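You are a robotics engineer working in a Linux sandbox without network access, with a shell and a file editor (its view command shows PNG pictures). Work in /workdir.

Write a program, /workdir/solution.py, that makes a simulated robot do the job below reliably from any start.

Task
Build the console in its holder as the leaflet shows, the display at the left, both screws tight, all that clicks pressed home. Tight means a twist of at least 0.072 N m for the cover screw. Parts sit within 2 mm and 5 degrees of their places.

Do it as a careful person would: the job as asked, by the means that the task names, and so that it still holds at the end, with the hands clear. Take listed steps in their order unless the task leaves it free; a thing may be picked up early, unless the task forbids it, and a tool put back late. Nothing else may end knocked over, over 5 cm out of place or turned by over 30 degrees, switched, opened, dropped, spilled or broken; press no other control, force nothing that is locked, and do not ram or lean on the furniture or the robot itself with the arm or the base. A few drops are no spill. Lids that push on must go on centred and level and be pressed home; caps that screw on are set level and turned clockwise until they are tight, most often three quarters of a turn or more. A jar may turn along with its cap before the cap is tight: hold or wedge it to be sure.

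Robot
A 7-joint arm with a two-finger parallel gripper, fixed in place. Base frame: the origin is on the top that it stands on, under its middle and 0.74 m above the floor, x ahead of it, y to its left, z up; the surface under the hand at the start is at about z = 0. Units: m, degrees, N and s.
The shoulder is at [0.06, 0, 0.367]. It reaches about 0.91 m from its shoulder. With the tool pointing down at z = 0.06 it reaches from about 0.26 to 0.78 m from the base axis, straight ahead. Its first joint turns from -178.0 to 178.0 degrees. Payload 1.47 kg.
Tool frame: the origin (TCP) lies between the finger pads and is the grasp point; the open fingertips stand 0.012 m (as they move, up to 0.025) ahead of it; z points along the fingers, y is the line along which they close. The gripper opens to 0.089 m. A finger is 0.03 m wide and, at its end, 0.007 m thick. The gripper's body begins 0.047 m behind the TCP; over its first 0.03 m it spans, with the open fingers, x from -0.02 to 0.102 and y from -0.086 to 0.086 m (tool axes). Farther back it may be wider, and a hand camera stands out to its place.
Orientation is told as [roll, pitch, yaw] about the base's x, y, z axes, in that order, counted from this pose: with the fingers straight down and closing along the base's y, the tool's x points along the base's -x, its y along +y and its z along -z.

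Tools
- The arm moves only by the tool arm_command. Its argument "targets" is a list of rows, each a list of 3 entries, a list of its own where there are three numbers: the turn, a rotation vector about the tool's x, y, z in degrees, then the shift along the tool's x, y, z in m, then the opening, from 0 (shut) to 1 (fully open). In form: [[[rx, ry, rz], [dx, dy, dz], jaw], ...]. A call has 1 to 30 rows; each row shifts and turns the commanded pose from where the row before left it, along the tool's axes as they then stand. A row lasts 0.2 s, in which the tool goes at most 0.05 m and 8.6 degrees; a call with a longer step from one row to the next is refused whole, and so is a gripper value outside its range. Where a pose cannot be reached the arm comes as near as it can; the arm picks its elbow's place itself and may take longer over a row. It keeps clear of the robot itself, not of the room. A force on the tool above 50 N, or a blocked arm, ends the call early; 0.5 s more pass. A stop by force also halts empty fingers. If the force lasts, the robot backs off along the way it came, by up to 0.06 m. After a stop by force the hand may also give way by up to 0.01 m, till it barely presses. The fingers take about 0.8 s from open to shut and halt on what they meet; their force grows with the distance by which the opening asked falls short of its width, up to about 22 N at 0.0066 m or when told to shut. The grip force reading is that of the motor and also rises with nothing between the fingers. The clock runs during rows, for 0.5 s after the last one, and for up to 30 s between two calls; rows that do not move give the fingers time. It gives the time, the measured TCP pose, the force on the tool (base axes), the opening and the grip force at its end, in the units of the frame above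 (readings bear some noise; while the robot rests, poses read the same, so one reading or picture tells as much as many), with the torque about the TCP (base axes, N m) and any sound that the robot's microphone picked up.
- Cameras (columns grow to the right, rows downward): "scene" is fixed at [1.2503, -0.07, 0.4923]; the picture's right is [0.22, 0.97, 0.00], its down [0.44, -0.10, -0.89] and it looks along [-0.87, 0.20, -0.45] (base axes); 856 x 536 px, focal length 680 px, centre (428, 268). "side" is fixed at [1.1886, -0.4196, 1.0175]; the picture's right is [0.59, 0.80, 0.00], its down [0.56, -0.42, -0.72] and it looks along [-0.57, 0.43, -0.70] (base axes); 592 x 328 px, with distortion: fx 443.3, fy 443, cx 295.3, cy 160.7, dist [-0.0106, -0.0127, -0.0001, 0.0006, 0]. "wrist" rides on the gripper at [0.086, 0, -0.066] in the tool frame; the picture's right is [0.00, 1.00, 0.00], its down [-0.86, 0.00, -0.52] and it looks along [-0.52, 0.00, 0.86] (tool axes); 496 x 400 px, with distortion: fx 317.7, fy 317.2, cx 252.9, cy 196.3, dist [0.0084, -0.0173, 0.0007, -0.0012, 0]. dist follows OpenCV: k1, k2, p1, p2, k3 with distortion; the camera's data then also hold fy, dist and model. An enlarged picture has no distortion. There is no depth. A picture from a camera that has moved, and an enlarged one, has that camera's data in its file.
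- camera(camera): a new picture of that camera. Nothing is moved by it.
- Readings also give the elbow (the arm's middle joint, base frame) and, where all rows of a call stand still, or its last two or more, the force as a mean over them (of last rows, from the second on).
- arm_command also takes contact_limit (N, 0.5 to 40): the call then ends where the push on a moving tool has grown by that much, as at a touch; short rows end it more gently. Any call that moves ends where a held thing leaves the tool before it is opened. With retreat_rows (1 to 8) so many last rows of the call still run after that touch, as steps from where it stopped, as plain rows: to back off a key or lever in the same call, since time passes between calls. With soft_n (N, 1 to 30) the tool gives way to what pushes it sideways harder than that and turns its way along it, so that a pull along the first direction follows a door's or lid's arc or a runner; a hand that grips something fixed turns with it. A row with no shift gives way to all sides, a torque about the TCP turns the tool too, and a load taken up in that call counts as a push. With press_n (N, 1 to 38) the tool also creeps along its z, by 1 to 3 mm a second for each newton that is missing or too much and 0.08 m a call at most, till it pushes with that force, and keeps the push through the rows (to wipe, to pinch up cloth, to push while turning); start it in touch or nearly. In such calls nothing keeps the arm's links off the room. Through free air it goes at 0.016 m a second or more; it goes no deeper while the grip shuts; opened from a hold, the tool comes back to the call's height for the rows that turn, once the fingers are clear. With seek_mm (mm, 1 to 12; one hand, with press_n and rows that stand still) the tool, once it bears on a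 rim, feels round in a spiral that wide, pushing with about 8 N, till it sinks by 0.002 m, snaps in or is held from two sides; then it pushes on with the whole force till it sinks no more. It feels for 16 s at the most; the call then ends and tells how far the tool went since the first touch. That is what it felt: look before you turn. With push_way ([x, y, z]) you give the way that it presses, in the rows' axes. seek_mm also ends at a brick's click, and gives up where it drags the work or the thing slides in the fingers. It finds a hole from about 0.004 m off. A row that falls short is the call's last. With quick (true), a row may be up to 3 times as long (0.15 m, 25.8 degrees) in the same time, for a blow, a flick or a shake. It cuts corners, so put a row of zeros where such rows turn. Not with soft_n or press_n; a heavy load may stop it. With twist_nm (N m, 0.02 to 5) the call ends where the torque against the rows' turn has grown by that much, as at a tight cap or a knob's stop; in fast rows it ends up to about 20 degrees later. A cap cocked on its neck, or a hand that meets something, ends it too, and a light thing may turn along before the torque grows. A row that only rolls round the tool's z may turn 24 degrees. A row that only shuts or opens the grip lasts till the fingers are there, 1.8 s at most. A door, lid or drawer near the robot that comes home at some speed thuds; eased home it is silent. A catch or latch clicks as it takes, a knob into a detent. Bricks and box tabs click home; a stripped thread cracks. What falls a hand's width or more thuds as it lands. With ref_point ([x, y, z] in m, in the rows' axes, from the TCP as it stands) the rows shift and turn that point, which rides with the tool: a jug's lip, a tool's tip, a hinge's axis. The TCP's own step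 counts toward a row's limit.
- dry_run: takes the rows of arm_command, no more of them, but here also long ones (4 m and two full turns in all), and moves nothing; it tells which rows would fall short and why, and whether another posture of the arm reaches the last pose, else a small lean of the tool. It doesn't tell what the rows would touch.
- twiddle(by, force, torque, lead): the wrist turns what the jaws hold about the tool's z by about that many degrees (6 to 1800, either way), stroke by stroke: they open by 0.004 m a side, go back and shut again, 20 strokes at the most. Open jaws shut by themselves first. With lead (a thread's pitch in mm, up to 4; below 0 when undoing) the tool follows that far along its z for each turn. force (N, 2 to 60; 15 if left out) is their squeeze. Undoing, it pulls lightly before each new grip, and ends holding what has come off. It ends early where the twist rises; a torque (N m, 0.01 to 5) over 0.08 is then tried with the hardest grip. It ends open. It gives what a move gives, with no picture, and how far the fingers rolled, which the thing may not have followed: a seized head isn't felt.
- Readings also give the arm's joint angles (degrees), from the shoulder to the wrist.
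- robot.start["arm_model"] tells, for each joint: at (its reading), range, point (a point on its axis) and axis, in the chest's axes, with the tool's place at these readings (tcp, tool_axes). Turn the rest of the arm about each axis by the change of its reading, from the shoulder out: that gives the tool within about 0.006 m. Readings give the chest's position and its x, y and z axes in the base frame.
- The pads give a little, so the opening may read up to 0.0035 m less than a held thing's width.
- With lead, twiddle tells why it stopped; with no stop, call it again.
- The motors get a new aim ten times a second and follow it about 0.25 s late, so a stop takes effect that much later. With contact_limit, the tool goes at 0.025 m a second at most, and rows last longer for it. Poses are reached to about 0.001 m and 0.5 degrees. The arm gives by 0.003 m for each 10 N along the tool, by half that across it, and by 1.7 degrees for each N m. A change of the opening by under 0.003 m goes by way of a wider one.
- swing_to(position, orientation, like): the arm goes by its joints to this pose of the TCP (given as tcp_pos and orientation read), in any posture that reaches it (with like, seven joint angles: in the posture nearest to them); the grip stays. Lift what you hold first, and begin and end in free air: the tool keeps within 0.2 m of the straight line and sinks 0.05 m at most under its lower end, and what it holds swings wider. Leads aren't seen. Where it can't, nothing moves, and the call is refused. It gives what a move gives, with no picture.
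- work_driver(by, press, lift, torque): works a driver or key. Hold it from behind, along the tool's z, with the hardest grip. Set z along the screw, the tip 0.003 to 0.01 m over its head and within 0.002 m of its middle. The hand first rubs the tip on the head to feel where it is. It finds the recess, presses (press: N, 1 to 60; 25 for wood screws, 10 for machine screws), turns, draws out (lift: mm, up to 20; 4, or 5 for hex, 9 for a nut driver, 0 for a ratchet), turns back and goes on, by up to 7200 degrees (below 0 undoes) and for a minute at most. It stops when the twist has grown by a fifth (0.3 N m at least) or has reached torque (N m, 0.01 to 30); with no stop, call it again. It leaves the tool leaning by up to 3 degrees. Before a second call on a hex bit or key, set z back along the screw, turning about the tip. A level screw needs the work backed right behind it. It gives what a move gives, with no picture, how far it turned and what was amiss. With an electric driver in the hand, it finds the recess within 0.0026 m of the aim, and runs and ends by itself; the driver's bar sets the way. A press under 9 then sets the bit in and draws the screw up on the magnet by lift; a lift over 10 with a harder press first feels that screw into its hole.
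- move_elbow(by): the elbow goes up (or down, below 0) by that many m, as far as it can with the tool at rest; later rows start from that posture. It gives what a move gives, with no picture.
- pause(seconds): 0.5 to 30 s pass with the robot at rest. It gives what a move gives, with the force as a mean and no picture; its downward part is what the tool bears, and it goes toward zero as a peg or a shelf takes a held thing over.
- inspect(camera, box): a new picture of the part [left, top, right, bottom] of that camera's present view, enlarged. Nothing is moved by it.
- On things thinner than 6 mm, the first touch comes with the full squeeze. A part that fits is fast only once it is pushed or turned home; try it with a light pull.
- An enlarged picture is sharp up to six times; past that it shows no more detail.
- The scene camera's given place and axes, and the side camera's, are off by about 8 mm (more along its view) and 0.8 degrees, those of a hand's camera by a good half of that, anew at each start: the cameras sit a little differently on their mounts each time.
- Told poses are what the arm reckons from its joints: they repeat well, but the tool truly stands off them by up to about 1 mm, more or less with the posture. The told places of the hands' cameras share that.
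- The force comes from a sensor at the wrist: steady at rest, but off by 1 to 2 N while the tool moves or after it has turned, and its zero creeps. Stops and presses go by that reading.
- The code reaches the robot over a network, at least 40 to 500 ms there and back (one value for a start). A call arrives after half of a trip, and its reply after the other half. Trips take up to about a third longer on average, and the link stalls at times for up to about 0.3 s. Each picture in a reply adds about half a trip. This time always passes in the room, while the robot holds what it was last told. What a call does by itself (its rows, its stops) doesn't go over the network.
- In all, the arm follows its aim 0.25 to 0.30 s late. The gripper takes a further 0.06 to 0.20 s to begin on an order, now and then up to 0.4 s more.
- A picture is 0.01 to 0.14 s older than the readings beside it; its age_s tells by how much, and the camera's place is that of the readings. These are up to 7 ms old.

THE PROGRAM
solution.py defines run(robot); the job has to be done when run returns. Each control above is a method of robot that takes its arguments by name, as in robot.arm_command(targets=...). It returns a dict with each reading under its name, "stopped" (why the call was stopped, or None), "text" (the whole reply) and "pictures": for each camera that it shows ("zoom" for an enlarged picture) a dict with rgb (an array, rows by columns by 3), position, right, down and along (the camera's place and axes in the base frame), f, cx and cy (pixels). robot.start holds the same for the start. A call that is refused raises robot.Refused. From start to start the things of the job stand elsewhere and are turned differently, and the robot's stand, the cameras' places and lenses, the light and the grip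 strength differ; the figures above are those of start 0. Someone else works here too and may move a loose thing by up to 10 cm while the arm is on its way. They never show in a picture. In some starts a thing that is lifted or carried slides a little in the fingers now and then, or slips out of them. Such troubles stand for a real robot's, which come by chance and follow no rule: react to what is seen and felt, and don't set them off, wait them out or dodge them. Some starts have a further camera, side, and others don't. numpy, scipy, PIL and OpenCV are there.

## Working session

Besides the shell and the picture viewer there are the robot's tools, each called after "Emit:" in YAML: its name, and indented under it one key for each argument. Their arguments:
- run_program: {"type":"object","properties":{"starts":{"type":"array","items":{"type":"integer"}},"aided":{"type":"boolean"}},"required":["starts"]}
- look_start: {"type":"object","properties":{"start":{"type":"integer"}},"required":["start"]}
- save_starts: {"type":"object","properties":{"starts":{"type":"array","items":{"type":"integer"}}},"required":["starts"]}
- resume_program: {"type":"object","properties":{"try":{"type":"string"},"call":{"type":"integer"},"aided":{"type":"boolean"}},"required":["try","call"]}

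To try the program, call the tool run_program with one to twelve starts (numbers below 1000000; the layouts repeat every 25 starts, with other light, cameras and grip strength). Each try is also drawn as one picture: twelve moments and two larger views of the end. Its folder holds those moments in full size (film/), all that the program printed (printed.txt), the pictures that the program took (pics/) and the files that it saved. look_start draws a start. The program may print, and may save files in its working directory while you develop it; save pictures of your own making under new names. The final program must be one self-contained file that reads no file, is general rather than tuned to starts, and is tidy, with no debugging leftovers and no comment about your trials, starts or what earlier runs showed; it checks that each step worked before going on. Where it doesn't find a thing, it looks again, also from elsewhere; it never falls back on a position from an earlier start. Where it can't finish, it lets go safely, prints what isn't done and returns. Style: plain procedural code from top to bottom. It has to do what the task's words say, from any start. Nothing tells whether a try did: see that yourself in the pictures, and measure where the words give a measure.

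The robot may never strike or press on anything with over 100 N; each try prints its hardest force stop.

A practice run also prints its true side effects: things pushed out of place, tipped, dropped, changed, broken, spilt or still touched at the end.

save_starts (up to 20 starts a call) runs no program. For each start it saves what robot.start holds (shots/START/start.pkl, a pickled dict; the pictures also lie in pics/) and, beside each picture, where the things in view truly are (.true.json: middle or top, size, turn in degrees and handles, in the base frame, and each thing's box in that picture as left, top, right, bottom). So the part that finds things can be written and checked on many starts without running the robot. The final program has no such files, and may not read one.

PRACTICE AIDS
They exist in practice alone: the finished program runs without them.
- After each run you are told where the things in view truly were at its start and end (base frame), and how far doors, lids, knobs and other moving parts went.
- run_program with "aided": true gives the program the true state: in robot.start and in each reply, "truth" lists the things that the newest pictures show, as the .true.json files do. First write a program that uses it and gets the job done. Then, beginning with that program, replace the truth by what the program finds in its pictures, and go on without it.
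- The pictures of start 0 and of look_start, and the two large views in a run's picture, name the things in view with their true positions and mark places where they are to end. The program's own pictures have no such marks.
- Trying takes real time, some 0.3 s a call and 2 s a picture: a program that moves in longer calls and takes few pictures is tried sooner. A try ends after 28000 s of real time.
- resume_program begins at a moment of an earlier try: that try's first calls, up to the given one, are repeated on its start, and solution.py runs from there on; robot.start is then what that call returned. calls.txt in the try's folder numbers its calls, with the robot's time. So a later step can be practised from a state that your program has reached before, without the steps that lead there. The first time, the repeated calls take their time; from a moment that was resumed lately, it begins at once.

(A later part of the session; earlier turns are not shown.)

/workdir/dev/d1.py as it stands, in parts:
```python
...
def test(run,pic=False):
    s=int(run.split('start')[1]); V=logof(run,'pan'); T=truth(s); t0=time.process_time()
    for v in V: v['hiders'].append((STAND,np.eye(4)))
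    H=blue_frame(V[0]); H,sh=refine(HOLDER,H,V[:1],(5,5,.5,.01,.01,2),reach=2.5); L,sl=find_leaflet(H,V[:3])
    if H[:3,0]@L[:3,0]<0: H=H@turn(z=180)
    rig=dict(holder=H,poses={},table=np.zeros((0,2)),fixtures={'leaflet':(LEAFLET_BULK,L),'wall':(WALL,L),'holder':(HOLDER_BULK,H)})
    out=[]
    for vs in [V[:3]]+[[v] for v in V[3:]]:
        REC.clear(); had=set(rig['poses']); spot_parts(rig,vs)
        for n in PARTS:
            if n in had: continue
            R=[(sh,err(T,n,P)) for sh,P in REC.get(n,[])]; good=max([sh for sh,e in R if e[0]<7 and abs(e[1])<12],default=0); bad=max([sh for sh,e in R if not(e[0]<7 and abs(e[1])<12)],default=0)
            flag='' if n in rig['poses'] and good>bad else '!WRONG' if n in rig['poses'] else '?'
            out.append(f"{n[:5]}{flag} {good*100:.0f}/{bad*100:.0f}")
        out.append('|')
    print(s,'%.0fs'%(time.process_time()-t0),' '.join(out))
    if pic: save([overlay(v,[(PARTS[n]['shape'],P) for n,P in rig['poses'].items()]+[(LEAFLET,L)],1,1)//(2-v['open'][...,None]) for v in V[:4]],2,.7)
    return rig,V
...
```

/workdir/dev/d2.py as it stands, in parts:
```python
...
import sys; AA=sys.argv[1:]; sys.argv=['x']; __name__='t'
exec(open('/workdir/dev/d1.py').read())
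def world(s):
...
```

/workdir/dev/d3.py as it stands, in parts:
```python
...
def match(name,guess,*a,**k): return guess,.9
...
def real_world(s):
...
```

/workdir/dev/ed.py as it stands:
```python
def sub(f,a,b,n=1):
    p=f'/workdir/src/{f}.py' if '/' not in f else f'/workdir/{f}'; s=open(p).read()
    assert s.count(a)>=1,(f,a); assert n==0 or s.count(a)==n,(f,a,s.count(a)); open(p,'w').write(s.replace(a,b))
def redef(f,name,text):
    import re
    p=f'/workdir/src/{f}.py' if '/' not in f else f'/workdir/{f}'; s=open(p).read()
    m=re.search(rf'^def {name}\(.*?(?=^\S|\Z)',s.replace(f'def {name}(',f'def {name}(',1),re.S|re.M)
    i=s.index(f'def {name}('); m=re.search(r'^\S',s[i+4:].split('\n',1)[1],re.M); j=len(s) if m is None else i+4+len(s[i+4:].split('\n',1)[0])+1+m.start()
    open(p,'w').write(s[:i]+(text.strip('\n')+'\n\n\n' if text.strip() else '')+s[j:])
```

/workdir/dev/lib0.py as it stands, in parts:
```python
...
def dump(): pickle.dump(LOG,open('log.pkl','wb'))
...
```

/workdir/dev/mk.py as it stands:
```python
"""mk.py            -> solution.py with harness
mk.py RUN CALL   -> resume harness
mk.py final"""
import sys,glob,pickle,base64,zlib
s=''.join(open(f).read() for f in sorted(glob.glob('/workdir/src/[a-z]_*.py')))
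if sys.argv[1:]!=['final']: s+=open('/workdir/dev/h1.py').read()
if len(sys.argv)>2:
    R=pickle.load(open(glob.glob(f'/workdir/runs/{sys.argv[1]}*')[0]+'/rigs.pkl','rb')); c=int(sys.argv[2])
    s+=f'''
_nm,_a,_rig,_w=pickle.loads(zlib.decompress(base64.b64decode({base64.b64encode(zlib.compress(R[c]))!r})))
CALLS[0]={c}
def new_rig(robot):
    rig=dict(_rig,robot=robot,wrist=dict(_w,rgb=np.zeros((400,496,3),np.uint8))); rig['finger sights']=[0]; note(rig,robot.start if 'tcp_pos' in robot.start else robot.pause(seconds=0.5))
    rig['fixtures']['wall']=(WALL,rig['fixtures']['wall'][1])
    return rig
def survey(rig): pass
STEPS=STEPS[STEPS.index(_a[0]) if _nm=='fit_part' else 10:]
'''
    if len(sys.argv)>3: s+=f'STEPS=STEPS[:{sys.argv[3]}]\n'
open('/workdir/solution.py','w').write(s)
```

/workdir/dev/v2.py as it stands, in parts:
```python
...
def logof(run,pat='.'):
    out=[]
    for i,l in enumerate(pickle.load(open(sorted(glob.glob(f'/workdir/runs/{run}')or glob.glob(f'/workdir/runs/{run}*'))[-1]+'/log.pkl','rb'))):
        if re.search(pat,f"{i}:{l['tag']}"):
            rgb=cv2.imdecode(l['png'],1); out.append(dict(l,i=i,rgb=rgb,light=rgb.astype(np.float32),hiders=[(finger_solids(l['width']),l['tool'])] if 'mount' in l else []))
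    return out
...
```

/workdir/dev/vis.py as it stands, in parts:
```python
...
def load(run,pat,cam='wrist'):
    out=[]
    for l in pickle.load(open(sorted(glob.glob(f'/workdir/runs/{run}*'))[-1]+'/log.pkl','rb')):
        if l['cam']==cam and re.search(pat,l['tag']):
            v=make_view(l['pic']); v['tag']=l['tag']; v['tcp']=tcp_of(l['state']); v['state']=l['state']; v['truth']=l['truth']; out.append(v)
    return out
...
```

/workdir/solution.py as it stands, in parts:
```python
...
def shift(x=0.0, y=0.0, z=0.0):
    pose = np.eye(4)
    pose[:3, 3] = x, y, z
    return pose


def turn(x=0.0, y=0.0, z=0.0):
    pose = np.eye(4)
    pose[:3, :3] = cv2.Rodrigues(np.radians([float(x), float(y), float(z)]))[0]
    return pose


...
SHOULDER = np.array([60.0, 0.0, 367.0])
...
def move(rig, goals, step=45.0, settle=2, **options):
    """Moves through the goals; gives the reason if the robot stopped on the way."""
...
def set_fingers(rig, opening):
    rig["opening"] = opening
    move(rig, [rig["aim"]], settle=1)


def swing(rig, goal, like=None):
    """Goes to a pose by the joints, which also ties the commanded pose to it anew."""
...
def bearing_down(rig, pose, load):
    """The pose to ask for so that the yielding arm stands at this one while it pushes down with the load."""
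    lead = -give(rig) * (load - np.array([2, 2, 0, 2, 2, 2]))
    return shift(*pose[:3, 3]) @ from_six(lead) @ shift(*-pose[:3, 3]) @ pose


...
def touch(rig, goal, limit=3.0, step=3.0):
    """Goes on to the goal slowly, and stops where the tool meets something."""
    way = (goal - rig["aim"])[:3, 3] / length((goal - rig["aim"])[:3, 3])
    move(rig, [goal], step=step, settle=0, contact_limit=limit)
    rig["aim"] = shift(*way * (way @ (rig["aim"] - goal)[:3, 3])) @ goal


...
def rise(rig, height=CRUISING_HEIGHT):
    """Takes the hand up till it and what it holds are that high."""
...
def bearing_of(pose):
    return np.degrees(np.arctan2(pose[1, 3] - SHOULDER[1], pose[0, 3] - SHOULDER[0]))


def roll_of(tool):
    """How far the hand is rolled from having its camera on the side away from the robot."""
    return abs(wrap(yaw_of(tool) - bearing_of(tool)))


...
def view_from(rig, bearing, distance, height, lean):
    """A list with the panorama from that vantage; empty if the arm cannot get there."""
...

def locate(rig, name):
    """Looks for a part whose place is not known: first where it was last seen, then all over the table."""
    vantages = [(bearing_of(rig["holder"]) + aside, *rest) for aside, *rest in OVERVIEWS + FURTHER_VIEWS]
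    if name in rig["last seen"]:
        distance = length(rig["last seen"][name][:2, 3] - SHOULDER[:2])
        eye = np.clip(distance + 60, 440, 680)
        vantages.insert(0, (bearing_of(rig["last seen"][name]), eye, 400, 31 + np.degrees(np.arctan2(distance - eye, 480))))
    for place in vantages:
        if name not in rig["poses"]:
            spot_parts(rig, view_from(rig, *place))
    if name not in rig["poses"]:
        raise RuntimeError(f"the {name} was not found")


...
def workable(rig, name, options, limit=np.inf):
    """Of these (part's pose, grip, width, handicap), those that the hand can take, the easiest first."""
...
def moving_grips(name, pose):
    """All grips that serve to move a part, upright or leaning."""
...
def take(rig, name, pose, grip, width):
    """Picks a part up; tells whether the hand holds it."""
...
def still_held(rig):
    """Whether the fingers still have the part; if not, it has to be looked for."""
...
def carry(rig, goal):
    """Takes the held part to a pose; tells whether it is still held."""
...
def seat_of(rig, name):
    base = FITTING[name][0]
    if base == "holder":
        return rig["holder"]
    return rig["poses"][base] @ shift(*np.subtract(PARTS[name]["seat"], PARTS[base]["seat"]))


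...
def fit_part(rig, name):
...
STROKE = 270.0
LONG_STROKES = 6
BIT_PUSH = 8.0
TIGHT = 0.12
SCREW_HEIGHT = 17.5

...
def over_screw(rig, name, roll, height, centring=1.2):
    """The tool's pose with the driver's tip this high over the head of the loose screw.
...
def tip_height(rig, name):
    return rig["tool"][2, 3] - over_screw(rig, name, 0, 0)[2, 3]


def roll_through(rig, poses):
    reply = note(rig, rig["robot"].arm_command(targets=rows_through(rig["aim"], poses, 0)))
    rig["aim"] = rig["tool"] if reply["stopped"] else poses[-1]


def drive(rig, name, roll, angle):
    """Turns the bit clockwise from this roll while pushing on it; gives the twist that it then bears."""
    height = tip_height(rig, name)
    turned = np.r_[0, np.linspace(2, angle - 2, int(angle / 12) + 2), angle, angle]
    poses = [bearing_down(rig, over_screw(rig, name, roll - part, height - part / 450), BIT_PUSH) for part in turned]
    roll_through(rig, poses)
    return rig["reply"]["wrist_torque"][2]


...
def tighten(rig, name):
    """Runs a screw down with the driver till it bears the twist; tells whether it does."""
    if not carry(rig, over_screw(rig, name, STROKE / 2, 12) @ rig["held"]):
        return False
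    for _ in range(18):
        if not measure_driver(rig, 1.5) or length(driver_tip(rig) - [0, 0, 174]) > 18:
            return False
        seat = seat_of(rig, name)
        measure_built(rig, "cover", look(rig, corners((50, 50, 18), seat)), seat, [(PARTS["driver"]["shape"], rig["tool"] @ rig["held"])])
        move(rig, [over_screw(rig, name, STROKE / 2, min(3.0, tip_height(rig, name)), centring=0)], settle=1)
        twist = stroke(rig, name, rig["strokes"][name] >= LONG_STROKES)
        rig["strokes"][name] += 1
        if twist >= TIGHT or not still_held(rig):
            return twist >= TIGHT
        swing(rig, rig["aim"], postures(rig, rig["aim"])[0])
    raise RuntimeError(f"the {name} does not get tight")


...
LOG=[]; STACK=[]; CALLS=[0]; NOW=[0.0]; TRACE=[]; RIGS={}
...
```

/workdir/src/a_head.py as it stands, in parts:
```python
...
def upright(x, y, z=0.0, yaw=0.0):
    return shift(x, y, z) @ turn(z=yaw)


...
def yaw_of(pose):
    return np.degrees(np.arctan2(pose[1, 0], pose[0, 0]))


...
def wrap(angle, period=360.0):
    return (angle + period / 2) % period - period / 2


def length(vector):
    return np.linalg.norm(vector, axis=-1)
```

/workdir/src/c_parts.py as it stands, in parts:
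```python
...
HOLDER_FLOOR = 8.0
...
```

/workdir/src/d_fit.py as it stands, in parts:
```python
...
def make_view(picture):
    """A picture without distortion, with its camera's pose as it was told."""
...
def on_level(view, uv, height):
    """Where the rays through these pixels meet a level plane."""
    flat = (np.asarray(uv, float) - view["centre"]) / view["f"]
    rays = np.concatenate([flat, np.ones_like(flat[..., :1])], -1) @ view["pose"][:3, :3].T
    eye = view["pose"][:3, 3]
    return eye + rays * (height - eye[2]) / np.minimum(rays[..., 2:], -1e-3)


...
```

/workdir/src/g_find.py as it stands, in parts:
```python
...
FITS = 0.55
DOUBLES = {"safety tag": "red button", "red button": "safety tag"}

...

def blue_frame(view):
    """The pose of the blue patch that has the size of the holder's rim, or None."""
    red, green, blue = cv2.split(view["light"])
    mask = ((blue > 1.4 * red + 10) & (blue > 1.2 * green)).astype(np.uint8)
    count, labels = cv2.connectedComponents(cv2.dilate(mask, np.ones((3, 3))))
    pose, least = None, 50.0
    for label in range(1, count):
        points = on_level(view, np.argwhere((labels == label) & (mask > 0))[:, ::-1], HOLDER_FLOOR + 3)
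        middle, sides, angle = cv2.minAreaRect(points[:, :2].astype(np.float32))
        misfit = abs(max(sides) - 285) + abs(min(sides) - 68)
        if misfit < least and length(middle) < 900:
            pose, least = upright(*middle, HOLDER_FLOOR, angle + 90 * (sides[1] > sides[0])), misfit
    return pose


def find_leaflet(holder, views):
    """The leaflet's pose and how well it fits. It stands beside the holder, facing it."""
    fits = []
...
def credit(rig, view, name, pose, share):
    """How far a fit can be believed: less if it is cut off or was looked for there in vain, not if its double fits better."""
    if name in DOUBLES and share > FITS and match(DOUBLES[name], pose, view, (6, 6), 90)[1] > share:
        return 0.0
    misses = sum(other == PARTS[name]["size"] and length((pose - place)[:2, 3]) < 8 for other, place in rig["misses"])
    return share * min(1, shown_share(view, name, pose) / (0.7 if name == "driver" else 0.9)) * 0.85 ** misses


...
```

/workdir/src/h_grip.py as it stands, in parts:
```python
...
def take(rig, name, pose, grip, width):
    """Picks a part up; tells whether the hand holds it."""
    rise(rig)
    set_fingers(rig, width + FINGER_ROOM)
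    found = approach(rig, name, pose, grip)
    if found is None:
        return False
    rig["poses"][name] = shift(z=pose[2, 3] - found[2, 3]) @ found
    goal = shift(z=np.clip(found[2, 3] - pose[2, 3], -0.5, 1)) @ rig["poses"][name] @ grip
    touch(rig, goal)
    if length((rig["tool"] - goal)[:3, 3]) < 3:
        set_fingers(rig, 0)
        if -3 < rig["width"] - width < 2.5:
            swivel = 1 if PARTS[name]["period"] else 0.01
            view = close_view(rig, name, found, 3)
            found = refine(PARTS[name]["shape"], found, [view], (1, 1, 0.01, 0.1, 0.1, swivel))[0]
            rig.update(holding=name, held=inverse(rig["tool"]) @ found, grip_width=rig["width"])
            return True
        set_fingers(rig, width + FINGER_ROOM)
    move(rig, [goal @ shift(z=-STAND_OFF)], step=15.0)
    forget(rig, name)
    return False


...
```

View /workdir/view/m1.jpg

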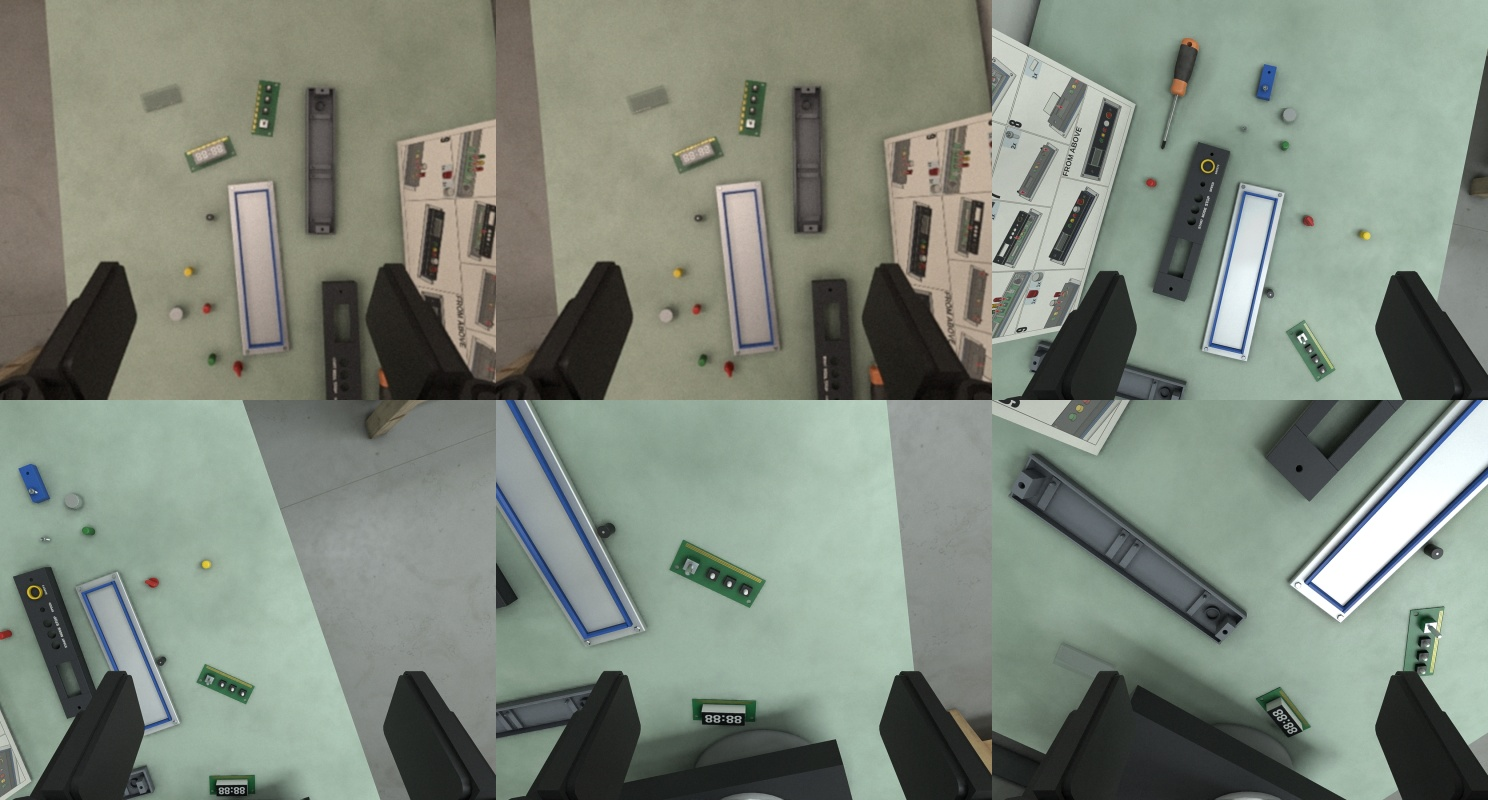

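```bash
cd /workdir && export OMP_NUM_THREADS=1 OPENBLAS_NUM_THREADS=1; python - <<'E'
exec(open('/workdir/dev/ed.py').read())
redef('g_find','blue_frame','''
def blue_frame(view):
    """The pose of the blue patch that has the size of the holder's rim, or None."""
    red, green, blue = cv2.split(view["light"] + 8)
    blueness = blue / (0.7 * red + 0.3 * green)
    pose, least = None, 50.0
    for level in np.median(blueness) * np.array([1.2, 1.35, 1.5, 1.75]):
        mask = (blueness > level).astype(np.uint8)
        for contour in cv2.findContours(cv2.morphologyEx(mask, cv2.MORPH_CLOSE, np.ones((3, 3))), cv2.RETR_EXTERNAL,
                                        cv2.CHAIN_APPROX_SIMPLE)[0]:
            points = on_level(view, contour[:, 0], HOLDER_FLOOR + 3)
            middle, sides, angle = cv2.minAreaRect(points[:, :2].astype(np.float32))
            misfit = abs(max(sides) - 283) + abs(min(sides) - 66)
            if misfit < least and length(middle) < 900:
                pose, least = upright(*middle, HOLDER_FLOOR, angle + 90 * (sides[1] > sides[0])), misfit
    return pose
''')
sub('g_find','DOUBLES = {"safety tag": "red button", "red button": "safety tag"}','''DOUBLES = {"safety tag": "red button", "red button": "safety tag", "display board": "key board", "key board": "display board",
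           "cover": "shell", "shell": "cover"}''')
sub('g_find','''    if name in DOUBLES and share > FITS and match(DOUBLES[name], pose, view, (6, 6), 90)[1] > share:
        return 0.0
''','''    if name in DOUBLES and share > FITS:
        if match(DOUBLES[name], pose, view, (10, 6), 90 if name == "red button" else 2, either_way=True)[1] > share:
            return 0.0
''')
sub('h_grip','if -3 < rig["width"] - width < 2.5:','if -(7 if name == "driver" and width > 10 else 3) < rig["width"] - width < 2.5:')
sub('dev/d1.py',"rig=dict(holder=H,poses={},","rig=dict(holder=H,misses=[],poses={},")
E
cat > /tmp/q.py <<'E'
import sys; sys.argv=['x']
exec(open('/workdir/dev/d3.py').read())
import glob
Hs={}
for s in range(25):
    try: Hs[s]=real_world(s)['holder']
    except RuntimeError: pass
def e(v,s):
    p=blue_frame(v); return 'None' if p is None else '%.0f/%.0f'%(length((p-Hs[s%25])[:2,3]),abs(wrap(yaw_of(p)-yaw_of(Hs[s%25]),180)))
print([(s,[e(make_view(p),s) for k,p in pickle.load(open(f'shots/{s}/start.pkl','rb'))['pictures'].items() if k!='wrist']) for s in range(40) if s%25 in Hs])
out=[]
for f in sorted(glob.glob('runs/03[0457]*/log.pkl')):
    s=int(f.split('start')[1].split('/')[0]); V=logof(f.split('/')[1],'holder_be|pan'); out.append((s,e(V[0],s),e(V[1],s)))
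print(out)
E
python /tmp/q.py | tr -d "'"; python dev/d1.py 037_start50 037_start60 037_start67
```

```text
[(0, [8/0, 23/0]), (2, [16/0, 17/0]), (3, [7/2, 7/0]), (4, [3/0, 10/0]), (5, [21/0, 10/0]), (6, [4/1, 12/0]), (7, [11/0, 9/0]), (8, [32/1, 5/0]), (9, [17/1, 8/0]), (10, [28/1, 9/0]), (11, [17/0, 22/1]), (12, [47/2, 15/0]), (13, [19/0, 20/0]), (14, [31/2, 3/0]), (15, [23/2, 10/0]), (16, [14/0, 9/0]), (17, [49/1, 4/0]), (18, [5/1, 10/1]), (19, [12/0, 10/0]), (20, [9/0, 9/0]), (21, [39/1, 25/0]), (23, [9/0, 6/0]), (24, [60/1, 6/0]), (25, [21/0, 10/0]), (27, [4/1, 17/0]), (28, [21/0, 18/0]), (29, [40/2, 12/0]), (30, [28/1, 9/0]), (31, [18/0, 8/0]), (32, [26/0, 1/1]), (33, [10/1, 3/0]), (34, [13/0, 12/0]), (35, [28/1, 17/0]), (36, [20/1, 9/0]), (37, [14/0, 1/0]), (38, [7/0, 18/0]), (39, [12/1, 11/0])]
[(0, 7/0, 7/0), (10, 6/0, 2/0), (15, 11/0, 1/0), (23, 10/0, 1/0), (4, 3/1, 2/0), (5, 6/0, 2/0), (6, 2/0, 2/0), (9, 3/0, 2/0), (11, 5/1, 2/0), (14, 7/1, 1/0), (16, 13/0, 2/0), (21, 13/0, 2/0), (7, 7/0, 2/0), (33, 5/0, 1/0), (38, 0/0, 3/0), (42, 2/0, 2/0), (43, 6/0, 2/0), (45, 3/0, 2/0), (50, 11/0, 3/0), (59, 8/0, 1/0), (60, 4/0, 3/0), (64, 5/0, 5/0), (65, 7/0, 1/0), (67, 10/0, 4/0), (69, 9/0, 0/0), (74, 7/0, 2/0)]
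50 26s cover 96/44 shell 95/39 drive 89/0 screw 100/0 displ 66/41 key b 98/38 safet 85/0 red b 96/0 yello 83/60 green 94/0 knob 85/49 beepe 92/51 left  88/54 right 76/54 windo 83/37 | | | | | | | | | | | | | | | | | | | | | | | | |
60 21s cover 76/50 shell 92/41 drive 83/0 screw 86/0 displ 98/43 key b 96/47 safet 77/46 red b 95/0 yello 86/0 green 84/33 knob 89/54 beepe 91/40 left  84/60 right 82/60 windo 98/45 | | | | | | | | | | | | |
67 16s cover 81/50 shell 85/32 drive 88/0 screw 93/0 displ 98/36 key b 95/35 safet 84/0 red b 92/0 yello 85/0 green 92/0 knob 88/42 beepe 98/54 left  74/53 right 71/53 windo 98/31 |
```

```bash
cd /workdir && python - <<'E'
exec(open('/workdir/dev/ed.py').read())
sub('j_screw','TIGHT = 0.12\n','SEATING = 0.03\nTIGHT = 0.095\nZERO_DRIFT = 0.001\n')
sub('j_screw','''def drive(rig, name, roll, angle):
    """Turns the bit clockwise from this roll while pushing on it; gives the twist that it then bears."""''','''def torque(rig):
    return rig["reply"]["wrist_torque"][2]


def drive(rig, name, roll, angle):
    """Turns the bit clockwise from this roll while pushing on it; gives the torque that is then read."""''')
sub('j_screw','''    roll_through(rig, poses)
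    return rig["reply"]["wrist_torque"][2]''','''    roll_through(rig, poses)
    return torque(rig)''')
redef('j_screw','stroke','''
def stroke(rig, name, step):
    """Sets the bit into the screw, turns it step by step as far as the wrist goes or till it is tight, and lifts it out.

    Gives the twist that the screw bore. The sensor's zero wanders as the wrist rolls, so that is told by how far
    the reading falls as the bit lets go.
    """
    touch(rig, shift(z=-9 - tip_height(rig, name)) @ rig["aim"], 2.0, 1.0)
    swing(rig, over_screw(rig, name, STROKE / 2, tip_height(rig, name)))
    roll, twist, tare = STROKE / 2, 0.0, torque(rig)
    while roll > -STROKE / 2 - 25 * (twist > SEATING) and twist < TIGHT and still_held(rig):
        angle = 6.0 if twist > SEATING else min(step, 90.0 if roll > 100 else roll + STROKE / 2)
        reading = drive(rig, name, roll, angle)
        tare += min(0.7 * (reading - tare), ZERO_DRIFT * angle)
        roll, twist = roll - angle, reading - tare
    height = tip_height(rig, name)
    for _ in range(8):
        if torque(rig) - tare > 0.01 and twist > SEATING:
            roll += 1.0
            move(rig, [bearing_down(rig, over_screw(rig, name, roll, height), 4)], settle=1)
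    move(rig, [over_screw(rig, name, roll, height), over_screw(rig, name, roll, height + 7)], step=4.0)
    borne = tare + twist - torque(rig)
    roll_through(rig, [rig["aim"] @ turn(z=-part) for part in np.linspace(0, STROKE / 2 - roll, 15)[1:]])
    return borne
''')
sub('j_screw','''    for _ in range(18):
        if not measure_driver''','''    twists = [0.0]
    for _ in range(20):
        if not measure_driver''')
sub('j_screw','''        twist = stroke(rig, name, rig["strokes"][name] >= LONG_STROKES)
        rig["strokes"][name] += 1
        if twist >= TIGHT or not still_held(rig):
            return twist >= TIGHT
''','''        due = rig["strokes"][name] >= LONG_STROKES
        twists.append(stroke(rig, name, 6.0 if twists[-1] > SEATING + 0.01 else 18.0 if due else 180.0))
        rig["strokes"][name] += 1
        if not still_held(rig) or min(twists[-1 if due else -2:]) > TIGHT:
            return still_held(rig)
''')
sub('j_screw','''till it bears the twist; tells whether it does."""''','''till it bears the twist, twice over if that comes early; tells whether it does."""''')
sub('g_find','''def locate(rig, name):''','''def vantages_over(place):
    """Two vantages, side by side, from which the camera sees this place well."""
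    distance, bearing = length(place[:2, 3] - SHOULDER[:2]), bearing_of(place)
    eye = np.clip(distance + 40, 440, 680)
    lean = 31 + np.degrees(np.arctan2(distance - eye, 480))
    return [(bearing - np.copysign(np.degrees(aside / eye), bearing), eye, 400, lean) for aside in (0, 140)]


def locate(rig, name):''')
E
python dev/mk.py && cat >> solution.py <<'E'
def drop(rig,name,at):
    locate(rig,name)
    for o in islice(workable(rig,name,moving_grips(name,rig['poses'][name])),3):
        goal=at if at is not None else shift(z=70)@o[0]
        if at is not None and roll_of(goal@o[1])>130: goal=goal@turn(z=180)
        if name in rig['poses'] and take(rig,name,*o): break
    else: print('no take',name); return
    if carry(rig,goal):
        set_fingers(rig,rig['width']+25); rig['poses'][name]=rig['tool']@rig['held']; rig['holding']=None
    place=rig['poses'].get(name,rig['tool']); n=len(LOG)
    for v in vantages_over(place): view_from(rig,*v)
    t=rig['robot'].camera(camera='wrist').get('truth')
    DATA.append((name,place,list(range(n,len(LOG))),t,pickle.dumps({k:rig[k] for k in('holder','poses','fixtures','table','table colour','built','misses')})))
    rig['poses'][name]=upright(*place[:2,3],20*(at is not None),yaw_of(place))
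    pickle.dump(DATA,open('data.pkl','wb'))
DATA=[]
def _run(robot):
    rig=new_rig(robot); survey(rig); H=rig['holder']; P=rig['poses']; k=int(round(P['shell'][0,3]))
    if P['shell'][1,3]<-200:
        fit_part(rig,'shell'); drop(rig,'key board',seat_of(rig,'key board')@shift(2,2,24)); drop(rig,'display board',H@upright(-80,12,62,35)); drop(rig,'window',P['knob']@shift(15,0,70))
        drop(rig,'beeper',None); drop(rig,'yellow button',None); drop(rig,'right screw',None)
    elif P['shell'][1,3]>250:
        drop(rig,'shell',H@upright(8,10,62,12)); drop(rig,'display board',P['green button']@shift(20,5,70)); drop(rig,'knob',None); drop(rig,'window',None); drop(rig,'safety tag',None); drop(rig,'driver',H@upright(-60,-20,70,60))
    else:
        for n in STEPS[:2]: fit_part(rig,n)
        drop(rig,'key board',H@upright(50,-18,62,-25)); drop(rig,'cover',H@upright(-15,14,62,8)); drop(rig,'driver',H@upright(40,-60,75,-20)); drop(rig,'green button',None); drop(rig,'safety tag',None)
    rise(rig)
E
```

```text
(no output)
```

Emit:
run_program:
  starts: [11,24,9]
  aided: true

```text
start 11: the program ran to its end; ended at 405 s after 323 calls; force stops 0; side effects: none; picture: runs/038_start11/film.png
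truly, at the start (base frame, m): console shell middle [0.714, -0.249, 0.013], turned -178.0 degrees; display board middle [0.743, -0.06, 0.008], turned -86.0 degrees; key board middle [0.793, 0.106, 0.017], turned 168.0 degrees; console cover middle [0.277, -0.153, 0.013], turned 179.0 degrees; green button middle [0.512, -0.264, 0.011], turned -158.0 degrees; yellow button middle [0.537, 0.026, 0.011], turned 166.0 degrees; red button middle [0.305, 0.029, 0.011], turned 102.0 degrees; cover screw middle [0.288, 0.107, 0.009], turned -169.0 degrees; cover screw middle [0.232, -0.062, 0.009], turned 161.0 degrees; beeper middle [0.459, 0.056, 0.008], turned -20.0 degrees; display window middle [0.825, -0.082, 0.005], turned 126.0 degrees; speed knob middle [0.535, -0.179, 0.008], turned 128.0 degrees; safety tag middle [0.484, -0.147, 0.012], turned -116.0 degrees
truly, at the end (base frame, m): console shell middle [0.48, -0.05, 0.021], turned 180.0 degrees; display board middle [0.56, -0.061, 0.037], turned 35.0 degrees; key board middle [0.441, -0.047, 0.035], turned 180.0 degrees; console cover middle [0.277, -0.153, 0.013], turned 179.0 degrees; green button middle [0.512, -0.264, 0.011], turned -158.0 degrees; yellow button middle [0.536, 0.041, 0.007], turned -173.0 degrees; red button middle [0.305, 0.029, 0.011], turned 102.0 degrees; cover screw middle [0.289, 0.106, 0.009], turned -162.0 degrees; cover screw middle [0.232, -0.062, 0.009], turned 161.0 degrees; beeper middle [0.447, 0.104, 0.007], turned 30.0 degrees; display window middle [0.572, -0.223, 0.005], turned -146.0 degrees; speed knob middle [0.534, -0.178, 0.008], turned 128.0 degrees; safety tag middle [0.484, -0.147, 0.012], turned -116.0 degrees
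calls 323 time 398 cpu 34 odd 0

start 24: the program ran to its end; ended at 247 s after 233 calls; force stops 0; side effects: none; picture: runs/038_start24/film.png
truly, at the start (base frame, m): console shell middle [0.382, 0.284, 0.013], turned -43.0 degrees; display board middle [0.303, 0.049, 0.008], turned 132.0 degrees; key board middle [0.209, -0.075, 0.017], turned -50.0 degrees; console cover middle [0.695, -0.172, 0.013], turned -50.0 degrees; green button middle [0.461, -0.242, 0.011], turned 2.0 degrees; yellow button middle [0.632, -0.217, 0.011], turned 40.0 degrees; red button middle [0.673, -0.298, 0.011], turned 84.0 degrees; cover screw middle [0.607, -0.406, 0.009], turned -99.0 degrees; cover screw middle [0.754, -0.352, 0.017], turned -45.0 degrees; beeper middle [0.229, 0.146, 0.008], turned -87.0 degrees; display window middle [0.305, 0.195, 0.005], turned -45.0 degrees; speed knob middle [0.526, -0.306, 0.008], turned 45.0 degrees; safety tag middle [0.613, -0.267, 0.012], turned 171.0 degrees
truly, at the end (base frame, m): console shell middle [0.382, 0.284, 0.013], turned -43.0 degrees; display board middle [0.47, -0.255, 0.011], turned 132.0 degrees; key board middle [0.209, -0.075, 0.017], turned -50.0 degrees; console cover middle [0.695, -0.172, 0.013], turned -50.0 degrees; green button middle [0.444, -0.224, 0.011], turned 47.0 degrees; yellow button middle [0.632, -0.217, 0.011], turned 40.0 degrees; red button middle [0.673, -0.298, 0.011], turned 84.0 degrees; cover screw middle [0.607, -0.406, 0.009], turned -99.0 degrees; cover screw middle [0.754, -0.352, 0.017], turned -45.0 degrees; beeper middle [0.229, 0.146, 0.008], turned -87.0 degrees; display window middle [0.309, 0.201, 0.005], turned -46.0 degrees; speed knob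 middle [0.524, -0.314, 0.008], turned 61.0 degrees; safety tag middle [0.613, -0.267, 0.012], turned 169.0 degrees; cross screwdriver middle [0.789, -0.158, 0.015], turned 136.0 degrees; console leaflet middle [0.773, 0.069, 0.133], turned -50.0 degrees
no take shell
no take driver
calls 233 time 247 cpu 30 odd 0

start 9: the program ran to its end; ended at 244 s after 269 calls; force stops 0; side effects: none; picture: runs/038_start9/film.png
truly, at the start (base frame, m): console shell middle [0.5, 0.089, 0.013], turned -44.0 degrees; display board middle [0.324, -0.152, 0.008], turned 100.0 degrees; key board middle [0.22, 0.036, 0.017], turned -1.0 degrees; console cover middle [0.704, -0.193, 0.013], turned -44.0 degrees; green button middle [0.597, -0.294, 0.011], turned -48.0 degrees; yellow button middle [0.662, -0.251, 0.011], turned -152.0 degrees; red button middle [0.56, -0.098, 0.011], turned 150.0 degrees; cover screw middle [0.73, -0.328, 0.017], turned -45.0 degrees; cover screw middle [0.754, -0.352, 0.017], turned -45.0 degrees; beeper middle [0.239, 0.229, 0.008], turned -138.0 degrees; display window middle [0.284, 0.177, 0.005], turned 179.0 degrees; speed knob middle [0.521, -0.053, 0.008], turned -156.0 degrees; safety tag middle [0.507, -0.274, 0.012], turned 34.0 degrees; console leaflet middle [0.654, 0.18, 0.133], turned -42.0 degrees; cross screwdriver middle [0.813, -0.142, 0.015], turned 156.0 degrees
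truly, at the end (base frame, m): console shell middle [0.474, -0.121, 0.021], turned -45.0 degrees; display board middle [0.425, -0.073, 0.023], turned -45.0 degrees; key board middle [0.505, -0.161, 0.035], turned -60.0 degrees; console cover middle [0.486, -0.087, 0.029], turned -38.0 degrees; green button middle [0.598, -0.295, 0.011], turned -37.0 degrees; yellow button middle [0.662, -0.251, 0.011], turned -152.0 degrees; red button middle [0.562, -0.096, 0.011], turned 150.0 degrees; cover screw middle [0.73, -0.328, 0.017], turned -45.0 degrees; cover screw middle [0.754, -0.352, 0.017], turned -45.0 degrees; beeper middle [0.239, 0.229, 0.008], turned -138.0 degrees; display window middle [0.284, 0.177, 0.005], turned 179.0 degrees; speed knob middle [0.521, -0.053, 0.008], turned -156.0 degrees; safety tag middle [0.557, -0.268, 0.012], turned -38.0 degrees; cross screwdriver middle [0.453, -0.188, 0.008], turned 127.0 degrees; console leaflet middle [0.654, 0.18, 0.133], turned -42.0 degrees
no take safety tag
calls 269 time 242 cpu 29 odd 0
```

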